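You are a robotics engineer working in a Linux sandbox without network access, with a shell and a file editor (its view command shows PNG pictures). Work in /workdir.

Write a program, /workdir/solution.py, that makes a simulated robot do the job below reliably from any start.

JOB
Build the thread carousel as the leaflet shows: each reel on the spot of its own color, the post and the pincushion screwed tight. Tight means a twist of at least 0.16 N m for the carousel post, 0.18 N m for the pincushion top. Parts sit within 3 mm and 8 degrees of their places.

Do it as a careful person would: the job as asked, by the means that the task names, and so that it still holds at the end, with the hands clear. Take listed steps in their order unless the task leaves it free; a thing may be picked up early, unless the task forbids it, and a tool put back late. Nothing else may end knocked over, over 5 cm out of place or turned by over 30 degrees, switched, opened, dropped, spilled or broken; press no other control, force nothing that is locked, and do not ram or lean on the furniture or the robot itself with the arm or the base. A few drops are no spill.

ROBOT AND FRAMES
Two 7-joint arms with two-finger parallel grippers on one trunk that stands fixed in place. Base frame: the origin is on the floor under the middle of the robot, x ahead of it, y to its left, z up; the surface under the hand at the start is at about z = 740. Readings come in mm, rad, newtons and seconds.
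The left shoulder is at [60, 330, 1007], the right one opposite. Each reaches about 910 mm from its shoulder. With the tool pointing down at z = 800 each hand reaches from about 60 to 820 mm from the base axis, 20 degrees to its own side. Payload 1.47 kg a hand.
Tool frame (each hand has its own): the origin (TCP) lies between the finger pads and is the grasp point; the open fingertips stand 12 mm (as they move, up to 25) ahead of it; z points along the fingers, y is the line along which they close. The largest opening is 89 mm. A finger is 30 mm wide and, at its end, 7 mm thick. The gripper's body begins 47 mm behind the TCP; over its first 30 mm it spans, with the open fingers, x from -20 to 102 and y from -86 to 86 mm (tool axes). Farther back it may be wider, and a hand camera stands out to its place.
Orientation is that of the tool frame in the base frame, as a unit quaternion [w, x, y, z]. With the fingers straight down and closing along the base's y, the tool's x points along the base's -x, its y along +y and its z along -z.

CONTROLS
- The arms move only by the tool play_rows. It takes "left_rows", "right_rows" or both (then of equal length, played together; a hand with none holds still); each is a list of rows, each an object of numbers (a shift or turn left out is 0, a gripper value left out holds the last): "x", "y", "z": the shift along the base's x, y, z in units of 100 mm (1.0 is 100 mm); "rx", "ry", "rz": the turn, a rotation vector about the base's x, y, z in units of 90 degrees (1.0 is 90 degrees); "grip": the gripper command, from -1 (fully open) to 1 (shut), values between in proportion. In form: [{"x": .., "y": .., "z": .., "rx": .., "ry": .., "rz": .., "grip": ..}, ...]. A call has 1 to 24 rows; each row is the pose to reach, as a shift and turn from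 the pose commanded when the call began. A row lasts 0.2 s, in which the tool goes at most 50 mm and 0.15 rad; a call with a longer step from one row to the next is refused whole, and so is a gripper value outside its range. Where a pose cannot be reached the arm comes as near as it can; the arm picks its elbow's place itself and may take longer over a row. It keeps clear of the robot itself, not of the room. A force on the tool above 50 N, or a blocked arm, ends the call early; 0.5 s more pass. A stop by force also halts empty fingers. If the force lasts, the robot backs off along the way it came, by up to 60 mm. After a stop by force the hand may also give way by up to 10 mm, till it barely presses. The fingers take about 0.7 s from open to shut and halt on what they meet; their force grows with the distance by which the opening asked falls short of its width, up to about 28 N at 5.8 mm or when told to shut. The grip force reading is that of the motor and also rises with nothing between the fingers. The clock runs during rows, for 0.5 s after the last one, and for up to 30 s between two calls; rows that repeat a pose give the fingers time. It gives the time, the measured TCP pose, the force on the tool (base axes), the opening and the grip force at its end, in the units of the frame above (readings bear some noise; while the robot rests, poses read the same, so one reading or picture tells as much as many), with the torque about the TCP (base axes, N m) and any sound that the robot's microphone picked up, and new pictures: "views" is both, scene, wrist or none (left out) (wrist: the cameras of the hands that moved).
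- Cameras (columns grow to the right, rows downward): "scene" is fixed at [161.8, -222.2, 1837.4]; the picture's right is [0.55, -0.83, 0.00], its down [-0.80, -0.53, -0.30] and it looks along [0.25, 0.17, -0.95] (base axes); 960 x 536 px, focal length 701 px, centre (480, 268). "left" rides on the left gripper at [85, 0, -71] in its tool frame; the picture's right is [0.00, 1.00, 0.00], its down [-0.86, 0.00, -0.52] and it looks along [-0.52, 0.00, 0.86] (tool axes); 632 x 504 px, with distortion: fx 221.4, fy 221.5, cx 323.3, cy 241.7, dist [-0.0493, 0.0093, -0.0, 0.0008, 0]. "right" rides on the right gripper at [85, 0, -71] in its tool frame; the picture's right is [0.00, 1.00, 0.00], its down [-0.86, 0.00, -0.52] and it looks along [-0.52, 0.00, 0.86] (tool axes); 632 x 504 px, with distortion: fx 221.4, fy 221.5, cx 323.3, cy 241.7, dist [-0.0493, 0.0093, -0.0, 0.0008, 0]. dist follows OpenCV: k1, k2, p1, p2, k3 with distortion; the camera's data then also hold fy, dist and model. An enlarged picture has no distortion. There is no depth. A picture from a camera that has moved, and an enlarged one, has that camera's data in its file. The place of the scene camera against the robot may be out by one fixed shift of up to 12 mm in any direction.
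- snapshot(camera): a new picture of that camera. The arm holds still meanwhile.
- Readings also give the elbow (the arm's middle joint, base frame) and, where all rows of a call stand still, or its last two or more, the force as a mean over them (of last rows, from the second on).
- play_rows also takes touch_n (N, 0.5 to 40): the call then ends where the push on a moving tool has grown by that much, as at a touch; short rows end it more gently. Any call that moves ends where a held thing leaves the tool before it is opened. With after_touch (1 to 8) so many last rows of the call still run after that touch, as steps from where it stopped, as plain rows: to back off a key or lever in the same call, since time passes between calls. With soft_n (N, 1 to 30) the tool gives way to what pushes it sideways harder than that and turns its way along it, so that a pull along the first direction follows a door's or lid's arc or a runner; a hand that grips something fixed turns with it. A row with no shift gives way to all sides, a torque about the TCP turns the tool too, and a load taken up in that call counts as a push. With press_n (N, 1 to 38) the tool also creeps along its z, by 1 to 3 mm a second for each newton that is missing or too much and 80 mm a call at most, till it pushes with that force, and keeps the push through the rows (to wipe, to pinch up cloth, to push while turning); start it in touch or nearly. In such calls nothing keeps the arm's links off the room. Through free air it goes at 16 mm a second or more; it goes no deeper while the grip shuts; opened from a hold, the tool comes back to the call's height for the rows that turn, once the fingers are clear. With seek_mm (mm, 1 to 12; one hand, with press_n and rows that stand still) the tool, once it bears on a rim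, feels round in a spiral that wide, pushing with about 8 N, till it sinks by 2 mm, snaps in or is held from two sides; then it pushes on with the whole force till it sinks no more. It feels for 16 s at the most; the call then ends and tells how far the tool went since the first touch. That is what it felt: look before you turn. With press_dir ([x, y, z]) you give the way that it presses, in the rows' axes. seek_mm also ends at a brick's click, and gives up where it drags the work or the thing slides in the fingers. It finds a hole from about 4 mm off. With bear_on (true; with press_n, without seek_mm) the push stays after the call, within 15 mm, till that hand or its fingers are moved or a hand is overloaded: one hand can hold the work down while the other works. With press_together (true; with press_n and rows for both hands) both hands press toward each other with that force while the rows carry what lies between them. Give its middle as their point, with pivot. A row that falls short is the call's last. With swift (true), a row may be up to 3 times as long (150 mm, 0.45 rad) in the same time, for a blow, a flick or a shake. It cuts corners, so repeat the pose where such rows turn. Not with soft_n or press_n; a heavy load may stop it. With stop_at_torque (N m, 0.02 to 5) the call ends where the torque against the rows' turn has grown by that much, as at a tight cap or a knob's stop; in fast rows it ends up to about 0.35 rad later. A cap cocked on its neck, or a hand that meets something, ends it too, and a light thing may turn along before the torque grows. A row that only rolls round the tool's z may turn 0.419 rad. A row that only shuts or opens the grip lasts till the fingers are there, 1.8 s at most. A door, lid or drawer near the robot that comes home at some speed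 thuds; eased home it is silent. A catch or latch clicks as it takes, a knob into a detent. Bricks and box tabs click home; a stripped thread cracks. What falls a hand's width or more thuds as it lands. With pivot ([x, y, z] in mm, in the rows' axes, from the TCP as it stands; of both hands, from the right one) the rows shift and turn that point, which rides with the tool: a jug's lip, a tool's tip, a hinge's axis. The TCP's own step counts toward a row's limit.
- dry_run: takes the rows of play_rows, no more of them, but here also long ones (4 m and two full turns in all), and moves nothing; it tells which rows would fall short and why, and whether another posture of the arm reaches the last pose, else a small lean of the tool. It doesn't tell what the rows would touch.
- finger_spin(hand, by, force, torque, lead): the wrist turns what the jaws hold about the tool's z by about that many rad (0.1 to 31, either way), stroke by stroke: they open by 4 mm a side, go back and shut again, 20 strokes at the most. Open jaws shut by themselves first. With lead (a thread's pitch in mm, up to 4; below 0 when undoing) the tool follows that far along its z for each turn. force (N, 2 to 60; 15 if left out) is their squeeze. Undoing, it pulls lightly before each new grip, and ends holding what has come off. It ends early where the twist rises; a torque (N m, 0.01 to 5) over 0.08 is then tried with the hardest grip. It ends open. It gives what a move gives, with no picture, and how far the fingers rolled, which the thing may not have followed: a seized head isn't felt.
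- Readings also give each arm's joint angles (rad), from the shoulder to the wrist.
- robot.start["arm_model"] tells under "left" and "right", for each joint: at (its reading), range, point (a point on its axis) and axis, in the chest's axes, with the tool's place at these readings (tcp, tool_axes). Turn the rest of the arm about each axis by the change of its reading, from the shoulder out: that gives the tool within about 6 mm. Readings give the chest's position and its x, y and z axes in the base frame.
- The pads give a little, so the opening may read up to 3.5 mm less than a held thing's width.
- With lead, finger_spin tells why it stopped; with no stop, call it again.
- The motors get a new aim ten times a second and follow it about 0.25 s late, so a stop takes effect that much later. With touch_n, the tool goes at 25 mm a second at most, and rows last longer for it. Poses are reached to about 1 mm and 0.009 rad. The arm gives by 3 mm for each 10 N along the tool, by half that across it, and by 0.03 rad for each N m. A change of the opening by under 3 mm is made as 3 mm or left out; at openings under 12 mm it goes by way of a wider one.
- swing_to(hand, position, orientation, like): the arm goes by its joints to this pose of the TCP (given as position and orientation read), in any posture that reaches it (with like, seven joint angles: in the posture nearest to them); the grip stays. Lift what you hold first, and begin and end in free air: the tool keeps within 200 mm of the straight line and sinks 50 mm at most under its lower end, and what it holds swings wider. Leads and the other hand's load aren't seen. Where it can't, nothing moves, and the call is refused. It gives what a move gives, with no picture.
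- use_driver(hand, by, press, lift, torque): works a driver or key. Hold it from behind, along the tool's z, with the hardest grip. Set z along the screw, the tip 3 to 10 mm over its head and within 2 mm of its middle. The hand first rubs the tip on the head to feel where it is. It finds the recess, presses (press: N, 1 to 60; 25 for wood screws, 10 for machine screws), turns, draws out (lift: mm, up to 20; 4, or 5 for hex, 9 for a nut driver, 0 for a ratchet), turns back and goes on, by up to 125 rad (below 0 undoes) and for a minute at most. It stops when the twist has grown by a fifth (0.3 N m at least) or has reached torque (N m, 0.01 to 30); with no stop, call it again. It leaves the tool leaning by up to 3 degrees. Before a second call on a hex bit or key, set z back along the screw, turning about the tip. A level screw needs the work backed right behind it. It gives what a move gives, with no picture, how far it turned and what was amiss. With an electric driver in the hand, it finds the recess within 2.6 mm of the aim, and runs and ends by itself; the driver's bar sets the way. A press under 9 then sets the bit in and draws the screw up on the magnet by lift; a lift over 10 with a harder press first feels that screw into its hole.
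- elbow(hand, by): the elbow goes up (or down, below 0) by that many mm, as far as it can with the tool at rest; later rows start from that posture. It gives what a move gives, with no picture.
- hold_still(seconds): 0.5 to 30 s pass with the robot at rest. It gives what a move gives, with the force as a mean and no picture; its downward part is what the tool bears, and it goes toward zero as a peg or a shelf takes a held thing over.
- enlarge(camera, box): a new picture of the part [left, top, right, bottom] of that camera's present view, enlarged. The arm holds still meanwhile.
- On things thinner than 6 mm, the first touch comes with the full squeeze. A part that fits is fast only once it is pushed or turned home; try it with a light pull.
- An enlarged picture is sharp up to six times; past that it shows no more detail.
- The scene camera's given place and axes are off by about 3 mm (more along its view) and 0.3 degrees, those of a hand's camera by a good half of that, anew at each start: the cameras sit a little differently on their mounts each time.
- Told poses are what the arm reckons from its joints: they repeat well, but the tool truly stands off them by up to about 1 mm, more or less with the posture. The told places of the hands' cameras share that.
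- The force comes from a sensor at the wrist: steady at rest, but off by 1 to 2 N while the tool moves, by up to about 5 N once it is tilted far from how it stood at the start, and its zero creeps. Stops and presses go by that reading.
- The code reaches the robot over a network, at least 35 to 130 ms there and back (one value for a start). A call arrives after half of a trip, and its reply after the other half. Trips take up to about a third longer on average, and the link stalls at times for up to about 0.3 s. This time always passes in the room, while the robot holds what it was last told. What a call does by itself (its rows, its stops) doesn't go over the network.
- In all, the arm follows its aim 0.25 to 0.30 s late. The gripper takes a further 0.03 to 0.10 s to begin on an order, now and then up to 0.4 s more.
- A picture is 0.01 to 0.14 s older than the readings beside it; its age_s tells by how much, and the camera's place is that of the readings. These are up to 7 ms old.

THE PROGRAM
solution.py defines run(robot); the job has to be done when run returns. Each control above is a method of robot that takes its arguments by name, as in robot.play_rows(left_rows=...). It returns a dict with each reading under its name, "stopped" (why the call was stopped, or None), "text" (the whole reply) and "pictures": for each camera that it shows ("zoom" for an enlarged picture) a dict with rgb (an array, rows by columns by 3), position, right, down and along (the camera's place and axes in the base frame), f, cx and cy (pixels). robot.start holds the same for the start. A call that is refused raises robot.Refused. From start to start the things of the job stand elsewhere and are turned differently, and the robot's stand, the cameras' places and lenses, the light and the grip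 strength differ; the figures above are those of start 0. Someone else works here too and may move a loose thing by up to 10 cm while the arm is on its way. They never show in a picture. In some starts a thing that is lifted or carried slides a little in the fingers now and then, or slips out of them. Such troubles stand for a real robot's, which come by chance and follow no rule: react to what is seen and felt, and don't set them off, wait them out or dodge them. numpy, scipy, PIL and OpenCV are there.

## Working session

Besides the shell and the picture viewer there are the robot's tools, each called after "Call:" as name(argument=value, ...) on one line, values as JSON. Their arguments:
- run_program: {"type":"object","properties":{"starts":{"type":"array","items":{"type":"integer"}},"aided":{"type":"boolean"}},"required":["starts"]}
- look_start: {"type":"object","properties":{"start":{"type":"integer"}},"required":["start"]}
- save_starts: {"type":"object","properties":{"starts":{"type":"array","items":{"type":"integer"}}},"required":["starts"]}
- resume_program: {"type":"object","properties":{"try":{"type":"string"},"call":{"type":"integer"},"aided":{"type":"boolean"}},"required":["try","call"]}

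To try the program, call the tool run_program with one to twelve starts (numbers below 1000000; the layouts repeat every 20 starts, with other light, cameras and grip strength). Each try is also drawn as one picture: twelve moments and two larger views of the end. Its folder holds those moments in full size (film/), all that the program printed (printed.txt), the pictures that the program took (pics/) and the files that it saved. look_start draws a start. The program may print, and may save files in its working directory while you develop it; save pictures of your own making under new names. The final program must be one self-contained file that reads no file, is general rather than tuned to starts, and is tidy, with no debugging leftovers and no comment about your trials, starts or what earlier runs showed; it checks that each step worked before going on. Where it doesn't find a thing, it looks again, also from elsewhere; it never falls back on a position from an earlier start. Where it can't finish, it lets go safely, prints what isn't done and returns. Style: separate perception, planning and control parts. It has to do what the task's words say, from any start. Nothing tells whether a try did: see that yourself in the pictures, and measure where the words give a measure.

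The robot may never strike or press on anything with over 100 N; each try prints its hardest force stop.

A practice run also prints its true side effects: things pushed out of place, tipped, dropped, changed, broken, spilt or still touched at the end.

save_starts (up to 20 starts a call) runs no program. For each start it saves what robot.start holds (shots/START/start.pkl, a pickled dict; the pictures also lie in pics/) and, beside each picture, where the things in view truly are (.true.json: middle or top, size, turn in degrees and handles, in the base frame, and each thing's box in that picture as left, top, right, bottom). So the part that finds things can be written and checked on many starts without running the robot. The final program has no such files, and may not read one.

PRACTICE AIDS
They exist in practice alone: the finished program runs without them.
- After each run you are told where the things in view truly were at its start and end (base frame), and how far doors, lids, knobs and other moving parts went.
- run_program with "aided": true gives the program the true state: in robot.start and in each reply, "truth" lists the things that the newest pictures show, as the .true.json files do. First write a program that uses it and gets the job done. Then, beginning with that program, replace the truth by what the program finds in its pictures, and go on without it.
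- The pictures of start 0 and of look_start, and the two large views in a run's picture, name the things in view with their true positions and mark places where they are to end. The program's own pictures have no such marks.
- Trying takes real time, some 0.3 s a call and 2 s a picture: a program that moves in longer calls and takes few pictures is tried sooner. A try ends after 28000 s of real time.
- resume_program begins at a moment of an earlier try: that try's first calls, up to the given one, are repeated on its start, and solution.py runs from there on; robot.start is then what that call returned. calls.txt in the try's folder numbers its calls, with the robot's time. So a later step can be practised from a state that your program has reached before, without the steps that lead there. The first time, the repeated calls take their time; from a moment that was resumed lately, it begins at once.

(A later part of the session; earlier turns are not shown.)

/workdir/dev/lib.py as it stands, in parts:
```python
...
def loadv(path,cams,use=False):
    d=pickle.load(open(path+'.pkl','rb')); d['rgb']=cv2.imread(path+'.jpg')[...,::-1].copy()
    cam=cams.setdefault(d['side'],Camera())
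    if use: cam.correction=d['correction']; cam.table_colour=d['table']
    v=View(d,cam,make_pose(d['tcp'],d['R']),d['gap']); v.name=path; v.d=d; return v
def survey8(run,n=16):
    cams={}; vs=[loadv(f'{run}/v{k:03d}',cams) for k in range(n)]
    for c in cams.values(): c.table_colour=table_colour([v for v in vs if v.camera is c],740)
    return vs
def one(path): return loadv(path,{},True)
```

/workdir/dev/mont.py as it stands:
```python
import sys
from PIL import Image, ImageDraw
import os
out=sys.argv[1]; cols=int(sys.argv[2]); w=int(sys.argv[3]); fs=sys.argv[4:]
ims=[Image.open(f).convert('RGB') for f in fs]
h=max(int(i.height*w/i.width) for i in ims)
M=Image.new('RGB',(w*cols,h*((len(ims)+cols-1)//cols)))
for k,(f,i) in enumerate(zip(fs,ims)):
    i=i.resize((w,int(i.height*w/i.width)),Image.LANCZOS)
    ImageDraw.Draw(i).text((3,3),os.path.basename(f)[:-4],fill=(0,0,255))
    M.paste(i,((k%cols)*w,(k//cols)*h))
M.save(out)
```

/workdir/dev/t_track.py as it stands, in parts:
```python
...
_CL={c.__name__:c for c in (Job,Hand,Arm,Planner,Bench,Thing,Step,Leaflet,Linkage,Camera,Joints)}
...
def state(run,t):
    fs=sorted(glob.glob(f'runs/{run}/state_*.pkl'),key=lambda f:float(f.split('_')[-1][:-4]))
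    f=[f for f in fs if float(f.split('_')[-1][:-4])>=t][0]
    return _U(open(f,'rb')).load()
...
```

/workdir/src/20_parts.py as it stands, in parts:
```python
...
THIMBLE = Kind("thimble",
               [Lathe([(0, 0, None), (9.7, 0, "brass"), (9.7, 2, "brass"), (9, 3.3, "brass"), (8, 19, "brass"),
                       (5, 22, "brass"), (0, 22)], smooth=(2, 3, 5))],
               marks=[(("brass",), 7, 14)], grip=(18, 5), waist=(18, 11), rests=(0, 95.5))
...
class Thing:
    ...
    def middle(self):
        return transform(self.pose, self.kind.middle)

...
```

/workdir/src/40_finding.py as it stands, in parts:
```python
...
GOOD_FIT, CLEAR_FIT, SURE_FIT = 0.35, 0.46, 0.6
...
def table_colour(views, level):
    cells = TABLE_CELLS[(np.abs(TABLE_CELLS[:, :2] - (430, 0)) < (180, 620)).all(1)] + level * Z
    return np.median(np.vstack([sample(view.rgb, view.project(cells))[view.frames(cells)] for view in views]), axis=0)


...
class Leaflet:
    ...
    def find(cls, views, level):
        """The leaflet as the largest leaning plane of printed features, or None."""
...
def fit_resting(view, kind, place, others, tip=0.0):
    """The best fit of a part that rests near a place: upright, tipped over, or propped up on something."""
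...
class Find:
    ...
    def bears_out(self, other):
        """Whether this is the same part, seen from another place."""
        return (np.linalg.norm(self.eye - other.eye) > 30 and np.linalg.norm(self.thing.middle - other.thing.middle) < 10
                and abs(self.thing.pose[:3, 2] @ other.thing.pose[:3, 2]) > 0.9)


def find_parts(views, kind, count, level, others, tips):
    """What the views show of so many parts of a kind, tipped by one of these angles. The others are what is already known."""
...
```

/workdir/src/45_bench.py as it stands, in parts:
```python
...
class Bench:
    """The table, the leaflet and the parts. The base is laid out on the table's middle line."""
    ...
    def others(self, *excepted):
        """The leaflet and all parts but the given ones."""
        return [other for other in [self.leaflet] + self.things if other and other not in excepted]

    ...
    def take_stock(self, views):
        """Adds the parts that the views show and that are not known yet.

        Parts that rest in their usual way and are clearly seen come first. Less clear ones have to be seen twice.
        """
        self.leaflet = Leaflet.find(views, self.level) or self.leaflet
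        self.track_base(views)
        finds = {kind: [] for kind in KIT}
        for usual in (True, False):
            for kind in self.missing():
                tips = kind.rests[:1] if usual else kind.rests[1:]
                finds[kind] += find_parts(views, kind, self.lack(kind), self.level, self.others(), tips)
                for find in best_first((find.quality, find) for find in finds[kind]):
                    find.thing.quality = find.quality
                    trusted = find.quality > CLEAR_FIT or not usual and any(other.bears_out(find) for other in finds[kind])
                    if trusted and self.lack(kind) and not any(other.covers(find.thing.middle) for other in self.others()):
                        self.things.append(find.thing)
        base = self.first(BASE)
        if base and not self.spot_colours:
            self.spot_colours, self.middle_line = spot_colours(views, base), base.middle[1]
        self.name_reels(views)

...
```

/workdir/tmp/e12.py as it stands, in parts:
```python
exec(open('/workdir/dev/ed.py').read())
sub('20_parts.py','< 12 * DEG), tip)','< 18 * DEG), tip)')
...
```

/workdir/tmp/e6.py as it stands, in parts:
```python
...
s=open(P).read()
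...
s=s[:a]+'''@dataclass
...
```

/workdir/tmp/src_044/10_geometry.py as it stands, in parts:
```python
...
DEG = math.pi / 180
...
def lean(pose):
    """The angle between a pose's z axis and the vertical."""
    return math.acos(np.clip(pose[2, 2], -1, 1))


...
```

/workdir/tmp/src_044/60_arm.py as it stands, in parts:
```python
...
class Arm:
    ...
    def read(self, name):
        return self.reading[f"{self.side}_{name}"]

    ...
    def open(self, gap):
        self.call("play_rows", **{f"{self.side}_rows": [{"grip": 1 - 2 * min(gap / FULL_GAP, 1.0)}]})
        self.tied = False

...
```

```bash
cd /workdir && cat src/70_skills*
```

```text
# =============================================================================
# Control: looking, taking and placing
# =============================================================================

SURVEY_HEIGHT = 260.0
SURVEY_STATIONS = ((440, 400), (480, 290), (480, 180), (480, 70), (480, -40))
SURVEY_SHIFTS = ((0, 0), (-100, -50), (60, -25))
SURVEY_BOXES = ((50, 35, 360, 282), (286, 35, 596, 282))
CALIBRATION_STANCES = ((-2.1, 0, 0), (-1.2, 16, 0), (-0.3, 0, 18), (0.8, -12, 0), (1.9, 0, -18))
STROKE, TWIST_MARGIN, MOST_TWIST = 4.6, 0.08, 0.6


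class Hand:
    """One arm at work on the bench."""

    def __init__(self, robot, side, bench):
        self.arm, self.bench = Arm(robot, side), bench
        self.linkage, self.planner = self.arm.linkage, Planner(bench, self.arm.linkage)
        self.sign, self.parked = self.linkage.sign, False
        self.load, self.held_width, self.taken_from = None, 0.0, None

    def station(self, x, y):
        return tool_pose([x, self.sign * y, self.bench.level + SURVEY_HEIGHT], self.sign * 90 * DEG)

    def wake(self):
        self.arm.swing(self.station(340, 400))
        self.parked = True

    def park(self):
        if not self.parked:
            self.travel(self.station(340, 400 + np.clip(self.sign * self.bench.middle_line, 0, 100)))
            self.parked = True

    def travel(self, goal):
        self.parked = False
        for corner in self.planner.route(self.arm.aim, goal, self.arm.gap, self.load):
            shift, vector = difference(self.arm.aim, corner)
            if np.linalg.norm(shift) > 0.5 or np.linalg.norm(vector) > 0.005:
                self.arm.fly(corner)
                self.check_load()

    def holds(self):
        return self.arm.gap > self.held_width - 4

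    def check_load(self):
        if self.load and not self.holds():
            raise Trouble(f"the {self.load} has slipped out of the {self.arm.side} hand")

    def survey(self, shift):
        """Views of this arm's side of the table."""
        views = []
        for x, y in np.add(SURVEY_STATIONS, shift):
            self.travel(self.station(x, y))
            views += [self.arm.enlarge(box) for box in SURVEY_BOXES]
        self.arm.camera.table_colour = table_colour(views, self.bench.level)
        return views

    def look_from(self, thing, distance, roll, tilt=(0, 0, 0), margin=15.0):
        """A view of a thing from a distance, or None if the hand can't get there."""
        tool = self.planner.viewpoint(thing.middle, distance, roll, self.arm.mount, tilt)
        if tool is None or not self.arm.reaches(shifted(tool, 40 * Z), tool):
            return None
        self.travel(tool)
        return self.arm.look(thing.hull(), margin)

    def look_round(self, thing):
        """Views of a thing from three sides, as far as the hand gets there."""
        views = [self.look_from(thing, 270, roll, margin=45) for roll in (-2.0, 0.0, 2.0)]
        return [view for view in views if view]

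    def calibrate(self):
        base = self.bench.first(BASE)
        views = [self.look_from(base, 255, roll, np.array([about_x, about_y, 0]) * DEG)
                 for roll, about_x, about_y in CALIBRATION_STANCES]
        views = [view for view in views if view]
        if len(views) < 3:
            raise Trouble(f"the {self.arm.side} camera can't get round the base")
        correction, pose, misfit = calibrate(views, base.pose, self.bench.level)
        log("calibrated", self.arm.side, correction[:3, 3], rotation_vector(correction[:3, :3]) / DEG, pose[:3, 3], round(misfit, 2))
        if misfit > 0.8:
            raise Trouble(f"the {self.arm.side} camera's views of the base disagree")
        self.arm.camera.correction, base.pose = correction, pose

    def find_again(self, thing):
        if not self.bench.settle(self.arm.look(thing.hull(), 22), thing, 10):
            raise Trouble(f"the {thing} is not where it was")

    def close_on(self, thing, grasp, gap, width):
        """Comes down on a part, to the tool pose that `grasp` gives for it after a last look, and shuts the fingers."""
        rise = self.planner.lift(grasp(), gap, thing.top)
        self.arm.open(gap)
        self.travel(shifted(grasp(), rise * Z))
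        self.find_again(thing)
        if np.linalg.norm(difference(self.arm.aim, shifted(grasp(), rise * Z))[0]) > 4:
            self.arm.move(shifted(grasp(), rise * Z))
        self.descend(thing, grasp())
        self.grip(thing, width)

    def descend(self, thing, grasp):
        if not self.arm.advance(grasp, touch_n=6):
            raise Trouble(f"the fingers met something on their way to the {thing}")

    def grip(self, thing, width):
        self.arm.shut(tied=bool(thing.carrier))
        log("  grip", self.arm.gap, self.arm.read("ft_force"), self.arm.read("grasp_force"), self.arm.read("joint angles"))
        if not width * thing.kind.squeeze - 5 < self.arm.gap < width + 3:
            raise Trouble(f"the fingers have missed the {thing}")

    def take(self, thing, grasp, gap, width):
        self.close_on(thing, grasp, gap, width)
        self.taken_from, local = thing.pose, inverse(self.arm.pose) @ thing.pose
        thing.carrier, thing.local = self.arm, shifted(local, -transform(local, thing.kind.middle)[1] * Y)
        self.load, self.held_width = thing, self.arm.gap
        self.weigh_up_load(leeway=3.0)

    def reaches(self, *tools):
        """Whether the arm can come down to each of these poses in turn."""
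        return self.arm.reaches(*(shifted(tool, rise * Z) for tool in tools for rise in (60, 0, 60)))

    def pick(self, thing):
        """Takes a standing part from above. False if this hand can't get at it."""
        for yaw, tilt, gap in self.planner.grasps(thing, self.arm.aim)[:18:3]:
            if self.reaches(top_grasp(thing, yaw, tilt)):
                log(" pick", thing, self.arm.side, round(yaw / DEG), round(tilt / DEG), gap)
                self.take(thing, lambda: top_grasp(thing, yaw, tilt), gap, thing.kind.grip[0])
                return True
        return False

    def free_placing(self, thing, grasp, width, tip, suits=lambda pose: True):
        """A pose on a free part of the table, upright or tipped, to which the arm can bring a part from a grasp."""
        held, before = inverse(grasp) @ thing.pose, [] if self.load else [grasp]
        for place in self.bench.free_places(thing, thing.middle, self.sign)[:16]:
            poses = [shifted(pose, sunk(pose @ inverse(held), width, self.bench.level) * Z)
                     for pose in (thing.kind.resting(place, tip, yaw) for yaw in YAWS) if suits(pose)]
            for pose in self.planner.placings(thing, held, poses, width, grasp)[:6:2] if poses else ():
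                if self.reaches(*before, pose @ inverse(held)):
                    return pose
        return None

    def shift_lying(self, thing, stances, tip, suits=lambda pose: True):
        """Takes a lying part and puts it down elsewhere, tipped so much. False if this hand can't."""
        for stance, gap in self.planner.side_grasps(thing, self.arm.aim, stances)[:12]:
            grasp, width = partial(stance.grasp, thing), stance.hold(thing.kind)[0]
            goal = self.free_placing(thing, grasp(), width, tip, suits) if self.reaches(grasp()) else None
            if goal is not None:
                log(" shift lying", thing, self.arm.side, stance, gap, goal[:3, 3], tip)
                self.take(thing, grasp, gap, width)
                self.set_down(goal)
                return True
        return False

    def raise_lying(self, thing):
        """Raises a lying part upright, or else so far that it rights itself."""
        return any(self.shift_lying(thing, RAISING_STANCES, tip) for tip in (0.0, 15 * DEG))

    def stand_up(self, thing):
        """Stands a lying part on the table, first laying it elsewhere if the hand can't lean over it where it lies."""
        if self.raise_lying(thing):
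            return True
        if not self.shift_lying(thing, CARRYING_STANCES, thing.kind.lying,
                                lambda pose: self.planner.easy_to_raise(thing.kind, pose, self.arm.aim)):
            return False
        self.park()
        return self.raise_lying(thing)

    def over(self, pose, rise=0.0):
        """The tool pose that holds the load so much above a pose."""
        return shifted(pose @ inverse(self.load.local), rise * Z)

    def weigh_up_load(self, leeway=1.0):
        """Looks at how the part lies in the fingers. It has slid if it is farther than the leeway from where it was."""
        load = self.load
        view = self.arm.look(load.hull(), 12).squeezed(load.kind.squeeze)
        fit = self.bench.fit_gripped(view, load)
        moved = np.linalg.norm(transform(fit.pose, load.kind.middle) - load.middle)
        axes = self.arm.pose[:3, :3]
        log("  held", view.name, (transform(fit.pose, load.kind.middle) - load.middle) @ axes, f"{fit.edges:.2f} {fit.colours:.2f}")
        if moved > leeway or fit.edges < 0.7:
            slid = self.bench.fit_slid(view, load)
            log("   SLID" if slid.edges > fit.edges + (0.15 if moved < leeway else -0.03) else "   loose", (transform(slid.pose, load.kind.middle) - load.middle) @ axes, difference(load.pose, slid.pose)[1] @ axes / DEG, f"{slid.edges:.2f}")
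            if slid.edges > fit.edges + (0.15 if moved < leeway else -0.03):
                fit = slid
        load.pose = fit.pose

    def let_go(self, pose, carrier=None):
        """Opens the fingers on the load, which is then at that pose, and lifts the hand off it."""
        load, self.load = self.load, None
        self.arm.open(self.arm.gap + RELEASE_PLAY + 2)
        load.carrier = carrier
        load.pose = pose
        self.arm.move(shifted(self.arm.aim, self.planner.lift(self.arm.aim, self.arm.gap, load.top) * Z))
        if not carrier:
            self.bench.lay(load)

    def set_down(self, pose):
        self.travel(self.over(pose, ABOVE_LOOSE_PARTS))
        self.weigh_up_load()
        self.arm.move(self.over(pose, ABOVE_LOOSE_PARTS - 4))
        if self.arm.advance(self.over(pose, 5), touch_n=5):
            self.arm.advance(self.over(pose, -3), step=2, touch_n=3)
        log("  down", self.load.pose[:3, 3] - pose[:3, 3], (self.arm.stopped or "")[:60])
        self.check_load()
        if self.load.pose[2, 3] > pose[2, 3] + 6:
            self.bench.touched = np.vstack([self.bench.touched, transform(pose, self.load.kind.hull)])
            raise Trouble(f"something is in the way of the {self.load}")
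        self.let_go(pose)

    def withdraw(self):
        """After a trouble: puts down what the hand still holds, and gets it out of the way."""
        if self.load and not self.holds():
            self.bench.things.remove(self.load)
            self.load = None
        if self.load:
            lying = lean(self.load.pose) > 45 * DEG
            goal = self.free_placing(self.load, self.arm.aim, self.arm.gap, self.load.kind.lying if lying else 0.0)
            self.set_down(self.taken_from if goal is None else goal)
        elif not self.parked:
            self.arm.open(self.arm.gap + RELEASE_PLAY)
        self.park()

    def look_over_base(self):
        """Looks at the base from well above, in case it has been dragged or turned."""
        view = self.look_from(self.bench.first(BASE), 280, self.linkage.roll(self.arm.aim), margin=45)
        self.bench.track_base([view] if view else [])

    def sight(self, carrier):
        """Looks at where the carousel and the carrier on it stand now."""
        base = self.bench.first(BASE)
        if not self.bench.settle(self.arm.look(base.hull(), 5), base, 4):
            raise Trouble("the base is not where it was")
        if carrier is not base and not self.bench.settle(self.arm.look(carrier.hull(), 8), carrier, 3, 12 * DEG):
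            raise Trouble(f"the {carrier} is not where it should be")

    def lower(self, level, feel, **options):
        """Lowers the load straight down to a level. False if it sticks, even after feeling round where that is asked."""
        for _ in range(6):
            height = self.load.pose[2, 3]
            if height < level + 0.7 or self.arm.advance(shifted(self.arm.aim, (level - height) * Z), **options):
                return True
            self.check_load()
            log("   lower", round(level, 1), self.load.pose[:3, 3], self.arm.read("ft_force"))
            if self.load.pose[2, 3] > max(height - 0.7, level + 1.5):
                if feel:
                    self.arm.play([self.arm.aim] * 2, press_n=8, seek_mm=2, press_dir=[0, 0, -1])
                    log("   SEEK", self.load.pose[:3, 3], self.arm.read("ft_force"), self.arm.reading["time_s"], self.arm.stopped)
                if self.load.pose[2, 3] > height - 1.5:
                    return False
            elif self.load.pose[2, 3] <= level + 1.5:
                return True
        return False

    def line_up(self, step):
        """Brings the part in the hand near its peg or rod and looks at both. Returns the pose in which it is to sit."""
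        load, carrier = self.load, self.bench.first(step.carrier)
        turns = np.arange(load.kind.repeats) * math.tau / load.kind.repeats if load.kind.repeats else YAWS
        poses = [carrier.pose @ step.place @ upright((0, 0, 0), turn) for turn in turns]
        pose = next((pose for pose in self.planner.placings(load, load.local, poses, self.arm.gap, self.arm.aim)[:8]
                     if self.reaches(self.over(pose, step.depth - 14))), None)
        if pose is None:
            raise OutOfReach(f"the {self.arm.side} hand can't get the {load} to its place")
        local, peg_top = inverse(carrier.pose) @ pose, pose[:3, 3] + step.depth * Z
        self.travel(self.planner.sighting(self.over(pose, step.depth + 20), load, self.arm.mount, peg_top))
        self.sight(carrier)
        self.weigh_up_load()
        return carrier.pose @ local

    def insert(self, step, seat):
        """Lowers the part in the hand onto its peg or rod. Returns how far above its seat it has stopped."""
        load, level = self.load, seat[2, 3]
        self.arm.move(self.over(seat, step.depth + 12))
        self.arm.advance(self.over(seat, step.depth + 3), touch_n=5)
        log("  above", load.pose[:3, 3] - seat[:3, 3])
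        if self.lower(level + step.depth - 4, False, step=2, touch_n=4):
            if step.twist:
                self.arm.advance(shifted(self.arm.aim, (level - load.pose[2, 3]) * Z), step=2, touch_n=4)
            else:
                self.lower(level - 0.3, step.carrier is POST, touch_n=6)
        log("  in", load.pose[:3, 3] - seat[:3, 3], self.arm.read("ft_force"), self.arm.gap, bool(self.arm.stopped))
        self.check_load()
        return load.pose[2, 3] - level

    def mount(self, step):
        """Puts the part in the hand in its place; one that is to be screwed on is left on the start of its thread."""
        carrier, part = self.bench.first(step.carrier), self.load
        for offset in (0, 0, -1.5, 1.5):
            seat = self.line_up(step)
            short = self.insert(step, shifted(seat, offset * heading(yaw_and_tilt(self.over(seat))[0])))
            if short < min(step.depth - 5, 10):
                break
            log("  STUCK", short)
            self.arm.move(shifted(self.arm.aim, (step.depth + 20 - short) * Z))
        else:
            raise Trouble(f"the {part} sticks {short:.0f} mm above its seat")
        step.part = part
        if step.twist:
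            self.arm.open(self.arm.gap + RELEASE_PLAY)
            self.load, part.carrier, part.local = None, carrier, shifted(step.place, short * Z)
        else:
            self.let_go(carrier.pose @ step.place, carrier)

    def sees_seated(self, step):
        """Whether the step's part is to be seen in its place: from here, or else from other sides."""
        part, expected = step.part, step.part.local
        for roll in (None, -1.5, 0.0, 1.5):
            if roll is not None and self.look_from(part, 220, roll):
                self.sight(self.bench.first(TIER if step.carrier is TIER else BASE))
            if (self.bench.settle(self.arm.look(part.hull(), 10), part, 4, 20 * DEG)
                    and flat_distance(part.local[:3, 3], step.place[:3, 3]) < 2):
                return True
            log("NOT SEATED?")
            part.local = expected
        return False

    def square(self, step):
        """Turns the tier on its rod till its pegs stand where the leaflet has them."""
        tier = step.part
        for _ in range(3):
            self.look_from(tier, 210, self.linkage.roll(self.arm.aim))
            self.sight(tier)
            log("  skew", step.skew / DEG)
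            if abs(step.skew) < 1.0 * DEG:
                return
            yaw, tilt, gap = next(iter(self.planner.grasps(tier, self.arm.aim)), (0, 0, 0))
            if not gap:
                break
            self.close_on(tier, lambda: top_grasp(tier, yaw, tilt), gap, TIER.grip[0])
            before = self.arm.pose
            self.arm.move(turned(self.arm.aim, -step.skew * Z, tier.middle), turn=0.03)
            self.load = tier
            self.let_go(turned(tier.pose, difference(before, self.arm.pose)[1] * Z, tier.middle), tier.carrier)
        raise Trouble("the upper tier can't be turned into line")

    def twist(self, axis):
        """The torque, in N m, with which the hand turns something clockwise about an upright axis."""
        lever = (self.arm.pose[:3, 3] - axis) / 1000
        return self.arm.read("torque")[2] + np.cross(lever, self.arm.read("ft_force"))[2]

    def rolled(self, thing, roll):
        """The grasp from above on a standing part with that roll of the wrist, counted clockwise."""
        return top_grasp(thing, self.linkage.bearing(thing.middle) + math.pi - roll)

    def grip_for_stroke(self, part):
        """Shuts the fingers on a part that stands on its thread, the wrist rolled back for a stroke."""
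        width, start = part.kind.grip[0], partial(self.rolled, part, -STROKE / 2)
        if np.linalg.norm(difference(self.arm.aim, start())[0]) > 20:
            self.close_on(part, start, width + 22, width)
        else:
            self.arm.roll(start())
            self.arm.shut(tied=True)

    def run_down(self, step, angle, play, **options):
        """Turns a part down its thread by an angle, stroke by stroke, unless a stroke is stopped."""
        part, strokes = step.part, math.ceil(angle / STROKE)
        for _ in range(strokes):
            self.grip_for_stroke(part)
            part.local = shifted(part.local, -min(PITCH * angle / strokes / math.tau, (part.local - step.place)[2, 3]) * Z)
            goal = self.rolled(part, angle / strokes - STROKE / 2)
            ran = self.arm.advance(goal, **options) if options else self.arm.roll(goal) or True
            log("  stroke", ran, self.arm.read("position"), self.arm.gap, self.arm.read("ft_force"), self.arm.read("torque"))
            self.arm.open(self.arm.gap + play)
            if not ran:
                return

    def spin_post(self, step):
        """Spins the post down by its rod, which slips in the fingers once it is seated."""
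        self.run_down(step, POST_THREAD + STROKE, RELEASE_PLAY)
        self.arm.open(COLLAR.gap)
        self.arm.move(shifted(self.arm.aim, 70 * Z))
        step.part.local = step.place

    def tighten_post(self, post, hold):
        """Turns the seated post home by a hold. Returns the twist that it took, or None if this hand can't get that hold."""
        yaw = next((yaw for yaw in self.planner.post_yaws(post, hold, self.arm.aim)
                    if self.reaches(hold.grasp(post, yaw), hold.grasp(post, yaw - sum(TIGHTENING)))), None)
        if yaw is None:
            return None
        log(" hold", self.arm.side, hold, yaw / DEG)
        self.look_over_base()
        grasp = hold.grasp(post, yaw)
        rise = self.planner.lift(grasp, hold.gap, post.top)
        self.arm.open(hold.gap)
        self.travel(shifted(grasp, rise * Z))
        self.descend(post, grasp)
        idle, twist = self.twist(post.middle), 0.0
        self.grip(post, hold.width)
        for angle in TIGHTENING:
            if twist < MOST_TWIST:
                self.arm.turn(angle, post.middle, 0.04, press_n=8, press_dir=[0, 0, -1])
                twist = max(twist, self.twist(post.middle) - idle)
                log("  twists", angle, round(self.twist(post.middle) - idle, 2), "idle", round(idle, 2), self.arm.read("ft_force"), self.arm.read("position"))
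        self.arm.open(hold.gap)
        self.arm.move(shifted(self.arm.aim, rise * Z))
        self.look_over_base()
        return twist

    def screw_top(self, step):
        """Runs the pincushion down to just short of its seat, and takes it home in brisk turns, which don't judder."""
        top = step.part
        self.run_down(step, TOP_THREAD - 1.5, 18, stop_at_torque=0.12)
        top.local = step.place
        self.grip_for_stroke(top)
        left, angle, twist = STROKE, 1.85, 0.0
        while angle < left and twist < step.twist + TWIST_MARGIN:
            self.arm.turn(angle, self.arm.aim[:3, 3], FAST_ROLL)
            twist, left = self.twist(top.middle), left - angle
            log("  twists", angle, round(twist, 2), self.arm.read("ft_force"))
            angle = 0.7 if twist < 0.1 else 0.35
        self.arm.open(top.kind.grip[0] + 18)
        self.arm.move(shifted(self.arm.aim, 60 * Z))
        return twist


def log(*words):
    print(*words)
```

```bash
cd /workdir && ls runs/050_start25 | head -5 && grep -n -A200 "STEP 15" runs/050_start25/printed.txt | cut -c1-220 | head -120; cat tmp/drop2.py tmp/stop.py
```

```text
calls.txt
film
film.png
pics
printed.txt
127:STEP 15 thimble t=1931.9
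128- shift lying thimble right Stance(turn=0, tilt=15, aside=0) 42 [ 581.62 -130.41  749.86] 1.6667894356545847
129-  settle thimble v142 [598.49 -66.78 749.89] [-1.03 -1.24  0.04] -0.3 0.67 0.95
130-  grip 18.7 [-1.1, -0.5, 0.1] 28.4 [0.431, 0.562, 0.07, 1.937, -0.442, 0.482, 1.063]
131-  held v143 [-0.15  0.31 -0.09] 0.66 0.31
132-   SLID [ 0.12  0.3  -0.45] [-0.   -5.43  0.38] 0.88
133-  held v144 [-0.12 -0.26  0.56] 0.92 0.44
134-  down [0.5  0.68 0.12] stopped in row 6 (right hand): the force on the tool changed
135-  elbow right 94.0 [0.293, -0.63, -0.48, 2.477, -0.318, 1.265, -1.309] [359.0, -425.1, 987.0]
136-     -> 75.0 [0.183, -0.602, -0.393, 2.48, -0.26, 1.246, -1.363] [359.1, -425.1, 986.9]
137-  elbow right 107.0 [0.208, -0.688, -0.489, 2.471, -0.312, 1.309, -1.67] [340.0, -450.8, 999.6]
138-     -> 22.0 [-0.271, -0.599, -0.112, 2.48, -0.066, 1.257, -1.913] [340.3, -450.7, 999.8]
139- shift lying thimble right Stance(turn=180, tilt=-30, aside=0.0) 42 [ 585.   -120.    744.31] 0.0
140-  settle thimble v145 [ 581.42 -130.88  749.83] [-0.2  -0.47 -0.01] -0.2 0.54 0.92
141-  grip 18.7 [-2.8, -0.4, 0.6] 28.3 [0.328, 0.949, 0.325, 1.225, -0.581, 1.475, -0.469]
142-  held v146 [-0.83  0.02  0.31] 0.52 0.72
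143-   SLID [-0.02 -0.06 -0.22] [-0.01  5.08 -0.11] 0.78
144-  elbow right 116.0 [-0.668, 0.735, 0.937, 1.869, 0.178, 0.824, -1.569] [587.6, -135.0, 848.6]
145-     -> 18.0 [-0.099, 0.511, 0.258, 1.829, 0.71, 0.986, -1.906] [587.9, -134.5, 848.4]
146-  held v147 [ 0.    0.03 -0.28] 0.78 0.82
147-  down [ 0.72 -0.06 -1.94] 
148- pick thimble right 300 0 40
149-  settle thimble v148 [ 584.02 -119.12  739.97] [-0.98  0.88 -0.03] -0.0 0.87 0.93
150-  grip 18.4 [-1.4, 0.0, 0.1] 28.1 [0.339, 0.581, 0.047, 1.841, -0.038, 0.717, -1.686]
151-  held v149 [-0.13 -0.27  0.18] 0.94 0.73
152-DROP at 78 height 883
153-TROUBLE: dev drop.
154-  base [(0.08, 0.65, [-0.0, 0.9], 0.3), (0.0, 0.65, [-0.0, 0.8], 0.3), (0.08, 0.71, [0.1, 0.5], 0.1), (0.0, 0.71, [0.1, 0.5], 0.1), (0.08, 0.65, [0.1, 0.4], 0.0), (0.0, 0.65, [0.1, 0.5], 0.0)]
155-stock [] v150
156-[('thimble', [638.0, -23.0, 751.0], 0, 0.5)]
157:STEP 15 thimble t=2035.2
158- pick thimble right 180 26 40
159-  settle thimble v170 [636.33 -26.41 739.96] [-1.65 -3.63 -0.04] 0.0 0.47 0.84
160-  grip 18.7 [-0.3, -0.4, 0.2] 27.6 [0.738, 0.665, -0.248, 1.873, -0.365, 0.248, 0.904]
161-  held v171 [ 0.28 -1.68  0.14] 0.54 0.49
162-   loose [-3.7  -0.06  3.22] [-0.04 -5.31 -0.1 ] 0.65
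163-  settle base v172 [425.13 -50.59 739.85] [-0.19 -0.04 -0.15] 0.0 0.95 0.81
164-  settle upper tier v173 [424.66 -51.05 848.84] [ 0.38 -0.22 -0.  ] -0.1 0.59 0.91
165-  held v174 [-2.14  2.04 -1.16] 0.53 0.59
166-   SLID [ 3.43  1.73 -5.29] [0.03 6.28 0.14] 0.77
167-   TRUTH brass thimble true-new [-1.86  0.27 -7.97] true-old [-0.72 -1.28 -1.73] tilt 90 est 6.1 0.3
168-  above [ 0.3   0.64 18.56]
169-   lower 865.8 [379.92 -50.85 874.43] [-0.3, 0.0, 0.3]
170-  in [ 0.26  0.43 18.59] [-0.3, 0.0, 0.3] 18.7 True
171-  STUCK 18.5856142775433
172-  settle base v175 [424.69 -50.39 739.72] [-0.45  0.2  -0.28] -0.8 0.84 0.79
173-  settle upper tier v176 [425.61 -50.56 848.71] [ 1.4   0.29 -0.01] 1.3 0.57 0.90
174-  held v177 [ 0.12 -0.35  0.08] 0.74 0.53
175-  above [-0.82  0.52 18.57]
176-   lower 865.7 [379.89 -50.37 874.29] [-0.2, -0.2, 0.3]
177-  in [-0.72  0.82 18.57] [-0.2, -0.2, 0.3] 18.7 True
178-  STUCK 18.572321888490478
179-  settle base v178 [424.83 -50.72 739.81] [ 0.14 -0.32 -0.19] -0.1 0.98 0.80
180-  settle upper tier v179 [425.66 -50.85 848.82] [-0.09  0.04  0.01] -0.3 0.57 0.91
181-  held v180 [ 0.05  0.32 -0.05] 0.76 0.55
182-  above [ 0.21  0.31 18.23]
183-   lower 865.8 [382.21 -50.87 874.02] [-0.1, -0.1, 0.7]
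184-  in [ 0.05  0.26 18.21] [-0.1, -0.1, 0.7] 18.7 True
185-  STUCK 18.21000067484954
186-  settle base v181 [424.88 -50.45 739.8 ] [ 0.05  0.26 -0.2 ] 0.8 0.92 0.84
187-  settle upper tier v182 [425.55 -50.66 848.82] [-0.16 -0.08  0.01] -0.2 0.57 0.89
188-  held v183 [ 0.04 -0.19 -0.08] 0.74 0.52
189-  above [-0.19  0.23 18.48]
190-   lower 865.8 [378.72 -51.02 874.31] [-0.8, -0.4, 0.4]
191-  in [-0.34  0.43 18.5 ] [-0.8, -0.4, 0.4] 18.7 True
192-  STUCK 18.50303910494415
193-TROUBLE: the thimble sticks 19 mm above its seat.
194-  held v184 [0.5  0.08 0.16] 0.59 0.54
195-   SLID [-4.89  0.28  3.95] [ -0.39 -11.3   -0.99] 0.75
196-   TRUTH brass thimble true-new [-0.76  1.15 -2.62] true-old [-2.11 -1.85 -7.99] tilt 86 est 11.4 0.1
197-  down [-0.07 -0.09 -0.34] stopped in row 6 (right hand): the force on the tool changed
198-  elbow right 99.0 [0.433, -0.578, -0.593, 2.616, -0.157, 0.935, -1.375] [395.8, -359.0, 934.8]
199-     -> 15.0 [-0.106, -0.476, -0.084, 2.613, 0.188, 0.942, -1.658] [396.3, -358.9, 935.0]
200-  elbow left 87.0 [0.225, -0.71, -0.368, 2.512, -0.244, 1.312, -1.567] [340.7, 399.9, 1000.1]
201-     -> 52.0 [0.045, -0.677, -0.229, 2.515, -0.148, 1.292, -1.665] [340.8, 399.5, 1000.5]
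202-  base [(0.08, 0.62, [0.3, 0.3], 0.3), (0.0, 0.62, [0.4, 0.3], 0.3), (0.08, 0.68, [0.4, -0.4], 0.0), (0.0, 0.69, [0.3, -0.4], 0.0), (0.08, 0.64, [0.3, -0.2], 0.0), (0.0, 0.64, [0.3, -0.1], 0.0)]
203-stock [] v185
204-[]
205:STEP 15 thimble t=2137.5
206- pick thimble right 252 0 40
207-  settle thimble v205 [ 496.14 -192.08  740.03] [2.66 1.93 0.03] 0.0 0.44 0.76
208-  grip 19.0 [-1.0, -0.6, -0.5] 27.7 [0.112, 0.312, 0.187, 2.292, -0.105, 0.546, -0.876]
209-  held v206 [ 2.79 -0.32  0.05] 0.49 0.44
210-   SLID [ 1.12 -0.15  1.06] [  0.9  -13.42   1.05] 0.64
211-  settle base v207 [425.11 -50.83 739.92] [-0.11  0.05 -0.08] -0.1 0.96 0.87
212-  settle upper tier v208 [425.78 -50.68 848.9 ] [-0.    0.35 -0.02] 0.2 0.58 0.85
213-  held v209 [ 0.1   0.16 -0.06] 0.66 0.42
214-   loose [ 0.49  0.17 -0.43] [ 0.07 -0.21  0.18] 0.67
215-  above [ 0.17 -0.37 16.75]
216-   lower 865.9 [381.03 -51.75 867.97] [0.0, -0.5, -0.3]
217-   lower 865.9 [381.03 -51.55 867.87] [0.0, -0.6, -0.4]
218-  in [ 0.24 -0.01 11.95] [0.0, -0.6, -0.4] 18.7 True
219-  STUCK 11.951351906003424
220-  settle base v210 [425.14 -50.8  739.93] [ 0.02  0.03 -0.07] 0.0 0.98 0.79
221-  settle upper tier v211 [425.78 -50.94 848.92] [-0.03 -0.29 -0.02] -1.2 0.63 0.85
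222-  held v212 [0.18 0.02 0.02] 0.63 0.46
223-   loose [ 0.23  0.03 -0.03] [-0.19 -0.01 -0.24] 0.64
224-  above [-0.59 -0.31 16.86]
225-   lower 865.9 [380.89 -50.5  867.89] [-0.3, -0.1, -0.1]
226-   lower 865.9 [380.79 -50.4  867.89] [-0.4, -0.2, 0.0]
227-  in [ 0.01  0.49 11.96] [-0.4, -0.2, 0.0] 18.7 True
228-  STUCK 11.955029056046442
229-  settle base v213 [424.93 -50.92 739.9 ] [-0.21 -0.12 -0.1 ] -0.0 0.98 0.80
230-  settle upper tier v214 [425.7  -51.06 848.88] [ 0.13 -0.   -0.02] -0.8 0.61 0.83
231-  held v215 [-0.03 -0.1   0.02] 0.65 0.41
232-   loose [-0.01 -0.11  0.  ] [-0.03 -0.17 -0.06] 0.64
233-  above [-0.1  -0.03 17.06]
234-   lower 865.9 [381.46 -48.45 868.15] [0.0, -0.3, -0.2]
235-   lower 865.9 [381.46 -48.25 868.15] [-0.3, -0.3, 0.0]
236-  in [ 0.    0.77 12.26] [-0.3, -0.3, 0.0] 18.7 True
237-  STUCK 12.256066247749573
238-  settle base v216 [424.98 -50.75 739.95] [ 0.05  0.16 -0.05] 0.0 0.99 0.70
239-  settle upper tier v217 [425.72 -50.95 848.94] [-0.03 -0.05 -0.01] -0.9 0.61 0.85
240-  held v218 [-0.18  0.05 -0.08] 0.67 0.40
241-   loose [-0.    0.05 -0.26] [-0.05 -0.24 -0.07] 0.66
242-  above [-0.01 -0.44 17.33]
243-   lower 866.0 [380.07 -50.82 867.48] [-0.1, -0.5, -0.4]
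244-   lower 855.7 [380.07 -50.62 867.38] [-0.9, -0.9, 0.4]
245-  in [ 0.09  0.16 11.43] [-0.9, -0.9, 0.4] 18.7 True
246-  STUCK 11.433278069339622

_DROPS = dict(globals().get("DROPS", {}))
_lineup = Hand.line_up
def _dropping(hand, step):
    index = [s is step for s in _job[0].steps].index(True)
    if index in _DROPS:
        radius = _DROPS.pop(index)
        load, carrier = hand.load, hand.bench.first(step.carrier)
        poses = [carrier.pose @ step.place @ upright((0, 0, 0), turn) for turn in YAWS]
        pose = hand.planner.placings(load, load.local, poses, hand.arm.gap, hand.arm.aim)[0]
        goal = hand.planner.sighting(hand.over(pose, step.depth + 20), load, hand.arm.mount, pose[:3, 3] + step.depth * Z)
        corners = hand.planner.route(hand.arm.aim, goal, hand.arm.gap, load)
        hand.arm.fly(corners[0])
        way = hand.linkage.way(hand.arm.aim, corners[1], 10)
        centre = hand.bench.first(BASE).middle
        dist = [flat_distance(p[:3, 3], centre) for p in way]
        k = next((i for i, d in enumerate(dist) if d < radius), int(np.argmin(dist)))
        print("DROP at", round(dist[k]), "height", round((way[k] @ load.local)[2, 3]))
        hand.arm.fly(way[k])
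        gap = hand.arm.gap
        hand.arm.open(gap + 10); hand.arm.open(gap - 6)
        raise Trouble("dev drop")
    return _lineup(hand, step)
Hand.line_up = _dropping
DROPS={12:95,13:45,14:55,15:80,16:100,17:110,18:130}
```

```bash
cd /workdir && cat dev/t_track.py | head -40; cat dev/lib.py; python dev/mont.py tmp/m.png 3 520 runs/050_start25/v170.jpg runs/050_start25/v171.jpg runs/050_start25/v174.jpg runs/050_start25/v205.jpg runs/050_start25/v206.jpg runs/050_start25/v148.jpg
```

```text
exec(open('/workdir/dev/lib.py').read())
_CL={c.__name__:c for c in (Job,Hand,Arm,Planner,Bench,Thing,Step,Leaflet,Linkage,Camera,Joints)}
class _U(pickle.Unpickler):
    def persistent_load(self,p):
        return {"kind":lambda:next(k for k in KIT if k.name==p[1]),"robot":lambda:None,"class":lambda:_CL[p[1]],"rgb":lambda:np.zeros(p[1],np.uint8)}[p[0]]()
def state(run,t):
    fs=sorted(glob.glob(f'runs/{run}/state_*.pkl'),key=lambda f:float(f.split('_')[-1][:-4]))
    f=[f for f in fs if float(f.split('_')[-1][:-4])>=t][0]
    return _U(open(f,'rb')).load()
if __name__=='__main__':
  for run,v0 in (('020_start11',135),('020_start7',104),('020_start10',45),('020_start8',52)):
    cams={}; vs=[loadv(f'runs/{run}/v{k:03d}',cams,True) for k in range(v0,v0+20)]
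    job=state(run,vs[-1].d['time']); b=job.bench; b.touched=np.zeros((0,3)); b.forget_loose_parts()
    base=b.first(BASE); p0=base.pose.copy(); base.pose=turned(shifted(p0,np.array([50,-70,0])),0.9*Z,base.middle+[50,-70,0])
    t=time.time(); b.track_base(vs); print(run,len(b.things),difference(p0,base.pose),round(time.time()-t,1))
import sys,pickle,glob,os,time,json
for f in sorted(glob.glob('/workdir/src/*.py')): exec(compile(open(f).read(),f,'exec'))
np.set_printoptions(precision=2,suppress=True,linewidth=180)
def load(path,cam=None):
    d=pickle.load(open(path+'.pkl','rb')); d['rgb']=cv2.imread(path+'.png')[...,::-1].copy()
    v=View(d,cam or Camera(),make_pose(d['tcp'],d['R']),d['gap']); v.name=path; v.d=d; return v
def truth(i):
    th={}
    for f in glob.glob(f'/workdir/shots/{i%20}/pics/*.true.json'):
        for t in json.load(open(f))['things']: th[(t['name'],tuple(t['centre']))]=t
    return list(th)
def draw(view,things,others=()):
    im=view.rgb[...,::-1].copy()
    for kind,pose in things:
        sc=view.scale(transform(pose,kind.middle))
        for u in outline(view,kind,pose,others,max(6/sc,.5))[1]: cv2.circle(im,(int(round(u[0])),int(round(u[1]))),1,(255,255,0),-1)
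    return im
def mont(ims,out,cols,w=None):
    ims=list(ims)
    if w: ims=[cv2.resize(i,(w,int(w*ims[0].shape[0]/ims[0].shape[1])),interpolation=cv2.INTER_AREA) for i in ims]
    while len(ims)%cols: ims.append(ims[0]*0)
    cv2.imwrite(out,np.vstack([np.hstack(ims[i:i+cols]) for i in range(0,len(ims),cols)]))
def tablecol(views):
    g=np.array([[x,y,740] for x in range(250,620,12) for y in range(-600,600,12)],float)
    return np.median(np.vstack([sample(v.rgb,v.project(g[v.frames(g)])) for v in views if v.frames(g).any()]),0)
def survey_views(run):
    out=[]
    for h in 'lr':
        cam=Camera(); vs=[load(f'{run}/s{h}{k}{ab}',cam) for k in range(3) for ab in 'ab']; cam.table_colour=tablecol(vs); out+=vs
    return out
def loadv(path,cams,use=False):
    d=pickle.load(open(path+'.pkl','rb')); d['rgb']=cv2.imread(path+'.jpg')[...,::-1].copy()
    cam=cams.setdefault(d['side'],Camera())
    if use: cam.correction=d['correction']; cam.table_colour=d['table']
    v=View(d,cam,make_pose(d['tcp'],d['R']),d['gap']); v.name=path; v.d=d; return v
def survey8(run,n=16):
    cams={}; vs=[loadv(f'{run}/v{k:03d}',cams) for k in range(n)]
    for c in cams.values(): c.table_colour=table_colour([v for v in vs if v.camera is c],740)
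    return vs
def one(path): return loadv(path,{},True)
```

View /workdir/tmp/m.png

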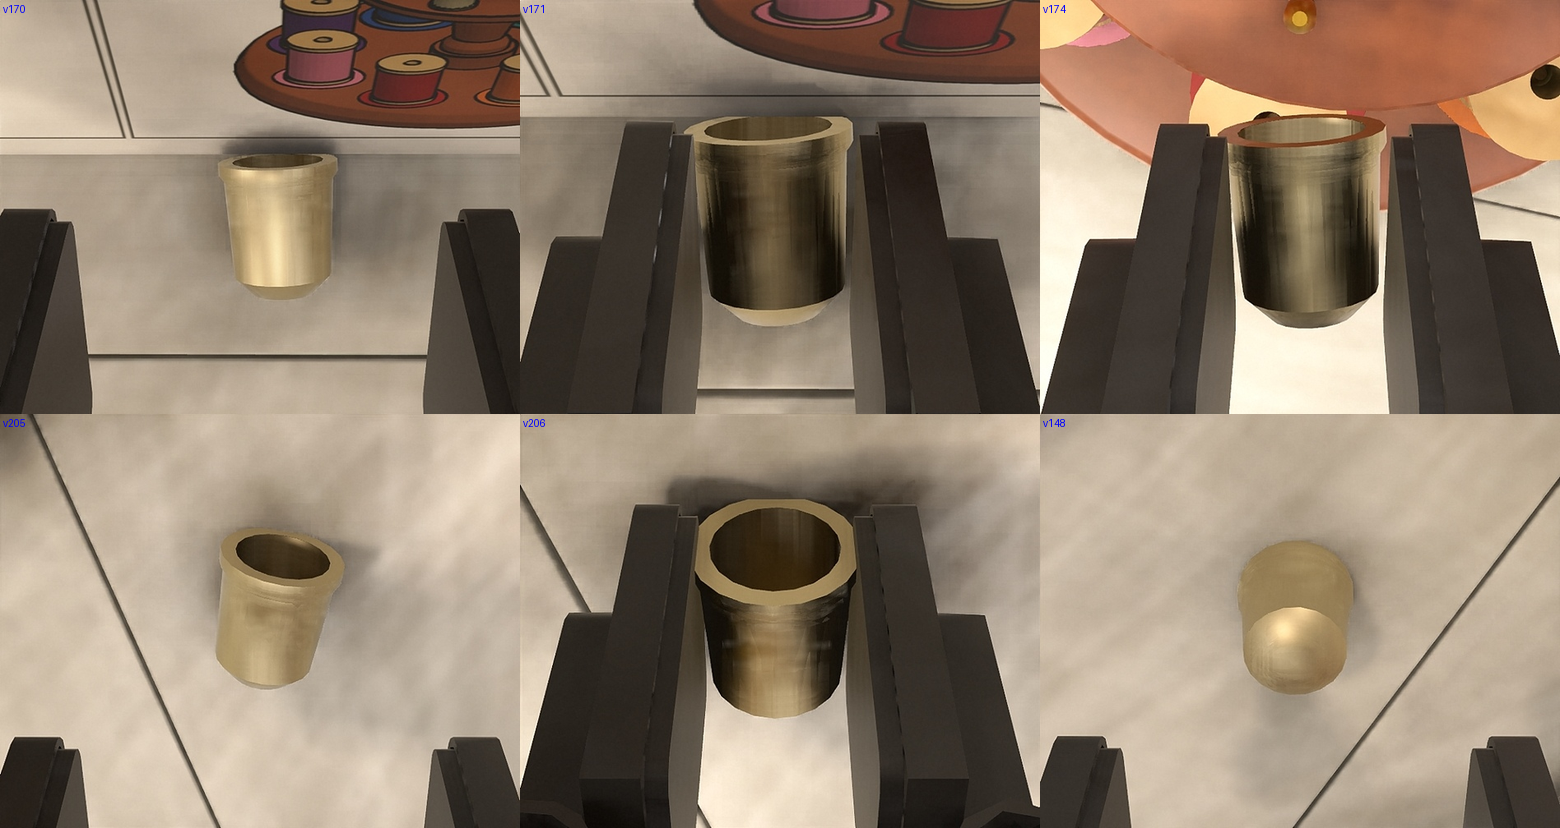

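```bash
cd /workdir && cat > tmp/t_th.py <<'E'
exec(open('/workdir/dev/t_track.py').read().split("if __name__")[0])
_CL['Stance']=Stance
run='050_start25'
for v0 in (150,185):
    cams={}; vs=[loadv(f'runs/{run}/v{k:03d}',cams,True) for k in range(v0,v0+20)]
    for c in cams.values(): c.table_colour=table_colour([v for v in vs if v.camera is c],740)
    job=state(run,vs[-1].d['time']); b=job.bench
    b.things=[t for t in b.things if not (t.kind is THIMBLE and not t.carrier)]
    for tips in (THIMBLE.rests[:1],THIMBLE.rests[1:]):
        t=time.time(); f=find_parts(vs,THIMBLE,1,740,b.others(),tips)
        print(v0,tips,round(time.time()-t,1),[(round(float(x.quality),2),x.thing.middle.round().tolist()) for x in sorted(f,key=lambda x:-x.quality)])
for k,p in ((170,(636,-26,740)),(205,(496,-192,740)),(148,(584,-119,740)),(145,(581,-130,740))):
    v=one(f'runs/{run}/v{k}')
    for tip in THIMBLE.rests:
        t=time.time(); f=fit_resting(v,THIMBLE,np.array(p,float),[],tip); print(k,round(tip/DEG),round(f.edges,2),round(f.colours,2),round(f.quality,2),round(time.time()-t,2))
E
python tmp/t_th.py
python - <<'E'
import re,glob,collections,ast
q=collections.defaultdict(list); s=collections.defaultdict(list)
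for f in glob.glob('/workdir/runs/04[345]_*/printed.txt'):
    L=open(f).read().split('\n')
    for i,l in enumerate(L):
        if l.startswith('stock') and L[i+1].startswith('['):
            for e in ast.literal_eval(L[i+1]): q[e[0].split()[-1] if 'bobbin' not in e[0] else e[0]].append(e[3])
        m=re.match(r'\s+settle (.*?) v\d+ \[(.*?)\] \[.*\] \S+ (\S+) (\S+)',l)
        if m and float(m.group(2).split()[2])<760 and m.group(1)!='base': s[m.group(1).split()[-1] if 'bobbin' not in m.group(1) else m.group(1)].append(round(float(m.group(3))*float(m.group(4))**.5,2))
for k,v in q.items(): print(k,len(v),sorted(v)[:8])
print()
for k,v in s.items(): print(k,len(v),sorted(v)[:8])
E
```

```text
150 [0.0] 1.6 [(0.52, [634.0, -27.0, 751.0]), (0.47, [637.0, -25.0, 751.0]), (0.46, [638.0, -25.0, 751.0]), (0.45, [638.0, -23.0, 751.0]), (0.44, [638.0, -23.0, 751.0]), (0.42, [635.0, -26.0, 751.0])]
150 [1.6667894356545847] 12.1 [(0.61, [636.0, -27.0, 749.0]), (0.59, [636.0, -27.0, 749.0]), (0.57, [636.0, -27.0, 749.0]), (0.57, [636.0, -27.0, 749.0]), (0.57, [636.0, -25.0, 749.0]), (0.55, [636.0, -25.0, 749.0]), (0.53, [637.0, -25.0, 749.0]), (0.5, [637.0, -25.0, 749.0])]
185 [0.0] 1.6 [(0.47, [496.0, -193.0, 751.0]), (0.46, [496.0, -193.0, 751.0]), (0.46, [494.0, -192.0, 751.0]), (0.45, [493.0, -194.0, 751.0]), (0.45, [493.0, -194.0, 751.0]), (0.42, [496.0, -189.0, 751.0]), (0.41, [498.0, -190.0, 751.0]), (0.36, [494.0, -191.0, 751.0])]
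185 [1.6667894356545847] 11.6 [(0.7, [497.0, -192.0, 749.0]), (0.43, [500.0, -191.0, 749.0]), (0.42, [498.0, -190.0, 749.0])]
170 0 0.46 0.86 0.43 0.05
170 96 0.55 0.87 0.51 0.16
205 0 0.45 0.76 0.39 0.04
205 96 0.5 0.96 0.49 0.17
148 0 0.81 0.92 0.78 0.04
148 96 0.38 0.95 0.37 0.17
145 0 0.39 0.9 0.37 0.04
145 96 0.67 0.92 0.64 0.17
base 18 [0.61, 0.61, 0.61, 0.61, 0.62, 0.62, 0.62, 0.63]
tier 18 [0.6, 0.62, 0.62, 0.63, 0.63, 0.64, 0.65, 0.67]
post 18 [0.5, 0.54, 0.57, 0.58, 0.6, 0.6, 0.61, 0.61]
pincushion 19 [0.53, 0.54, 0.61, 0.62, 0.63, 0.63, 0.63, 0.64]
measure 18 [0.63, 0.63, 0.63, 0.65, 0.65, 0.65, 0.66, 0.68]
roll 18 [0.62, 0.63, 0.64, 0.69, 0.74, 0.75, 0.76, 0.76]
reel 152 [0.56, 0.58, 0.6, 0.61, 0.62, 0.62, 0.62, 0.63]
thimble 38 [0.61, 0.62, 0.63, 0.64, 0.65, 0.65, 0.66, 0.67]
black bobbin 37 [0.61, 0.62, 0.62, 0.63, 0.63, 0.64, 0.64, 0.65]
white bobbin 37 [0.61, 0.62, 0.63, 0.63, 0.64, 0.66, 0.66, 0.67]

post 42 [0.48, 0.51, 0.51, 0.52, 0.6, 0.6, 0.61, 0.61]
reel 154 [0.01, 0.01, 0.71, 0.78, 0.81, 0.81, 0.82, 0.82]
tier 18 [0.74, 0.75, 0.76, 0.77, 0.77, 0.77, 0.77, 0.78]
black bobbin 39 [0.54, 0.69, 0.75, 0.77, 0.77, 0.78, 0.79, 0.79]
white bobbin 36 [0.0, 0.58, 0.65, 0.66, 0.67, 0.68, 0.68, 0.68]
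thimble 36 [0.01, 0.7, 0.72, 0.73, 0.76, 0.76, 0.77, 0.78]
roll 17 [0.76, 0.77, 0.79, 0.81, 0.81, 0.81, 0.82, 0.82]
measure 17 [0.61, 0.63, 0.64, 0.65, 0.65, 0.65, 0.66, 0.66]
pincushion 17 [0.48, 0.56, 0.57, 0.57, 0.58, 0.59, 0.63, 0.64]
```

```bash
cd /workdir && cp -r src tmp/src_050 && python - <<'E'
exec(open('dev/ed.py').read())
import re
p='src/45_bench.py'; s=open(p).read()
old="""                    trusted = find.quality > CLEAR_FIT or not usual and any(other.bears_out(find) for other in finds[kind])
"""
new="""                    trusted = find.quality > (SURE_FIT if usual else CLEAR_FIT) or not usual and any(
                        other.bears_out(find) for other in finds[kind])
"""
assert old in s
open(p,'w').write(s.replace(old,new))
E
cat > tmp/t_sv.py <<'E'
exec(open('/workdir/dev/lib.py').read())
def log(*a): pass
import ast
for run in sys.argv[1:]:
    vs=survey8(run,20); b=Bench(); t=time.time(); b.take_stock(vs)
    L=open(run+'/printed.txt').read().split('\n'); i=next(i for i,l in enumerate(L) if l.startswith('stock')); old=ast.literal_eval(L[i+1])
    bad=[(str(x),x.middle.round().tolist(),round(lean(x.pose)/DEG)) for x in b.things if not any(o[0]==str(x) and np.linalg.norm(x.middle-o[1])<6 and abs(o[2]-lean(x.pose)/DEG)<5 for o in old)]
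    print(run,round(time.time()-t),len(b.things),len(old),bad,[(str(x),round(float(x.quality),2)) for x in b.things if x.quality<0.6],flush=True)
E
ls -d runs/04[345]_* | wc -l; (python tmp/t_sv.py $(ls -d runs/04[345]_* | head -9) > tmp/a.txt 2>&1 &  python tmp/t_sv.py $(ls -d runs/04[345]_* | tail -9) > tmp/b.txt 2>&1; wait); cat tmp/a.txt tmp/b.txt
```

```text
18
runs/043_start1 27 20 20 [] []
runs/043_start10 25 20 20 [] []
runs/043_start15 38 20 20 [] [('thimble', 0.57)]
runs/043_start16 56 20 20 [] [('teal reel', 0.59)]
runs/043_start18 65 20 20 [] [('green reel', 0.58)]
runs/043_start7 40 20 20 [] [('pincushion', 0.51)]
runs/044_start0 29 20 20 [] []
runs/044_start16 29 20 20 [] []
runs/044_start18 45 20 20 [] [('thimble', 0.6)]
runs/044_start2 29 20 20 [] []
runs/044_start3 29 20 20 [] [('post', 0.55)]
runs/044_start4 29 20 20 [] []
runs/045_start25 30 20 20 [] [('post', 0.59)]
runs/045_start26 68 20 20 [] [('pink reel', 0.6)]
runs/045_start28 70 20 20 [] [('post', 0.53), ('pincushion', 0.52), ('white bobbin', 0.6)]
runs/045_start29 28 20 20 [] [('post', 0.58)]
runs/045_start31 31 20 20 [] [('post', 0.5)]
runs/045_start32 33 20 20 [] []
```

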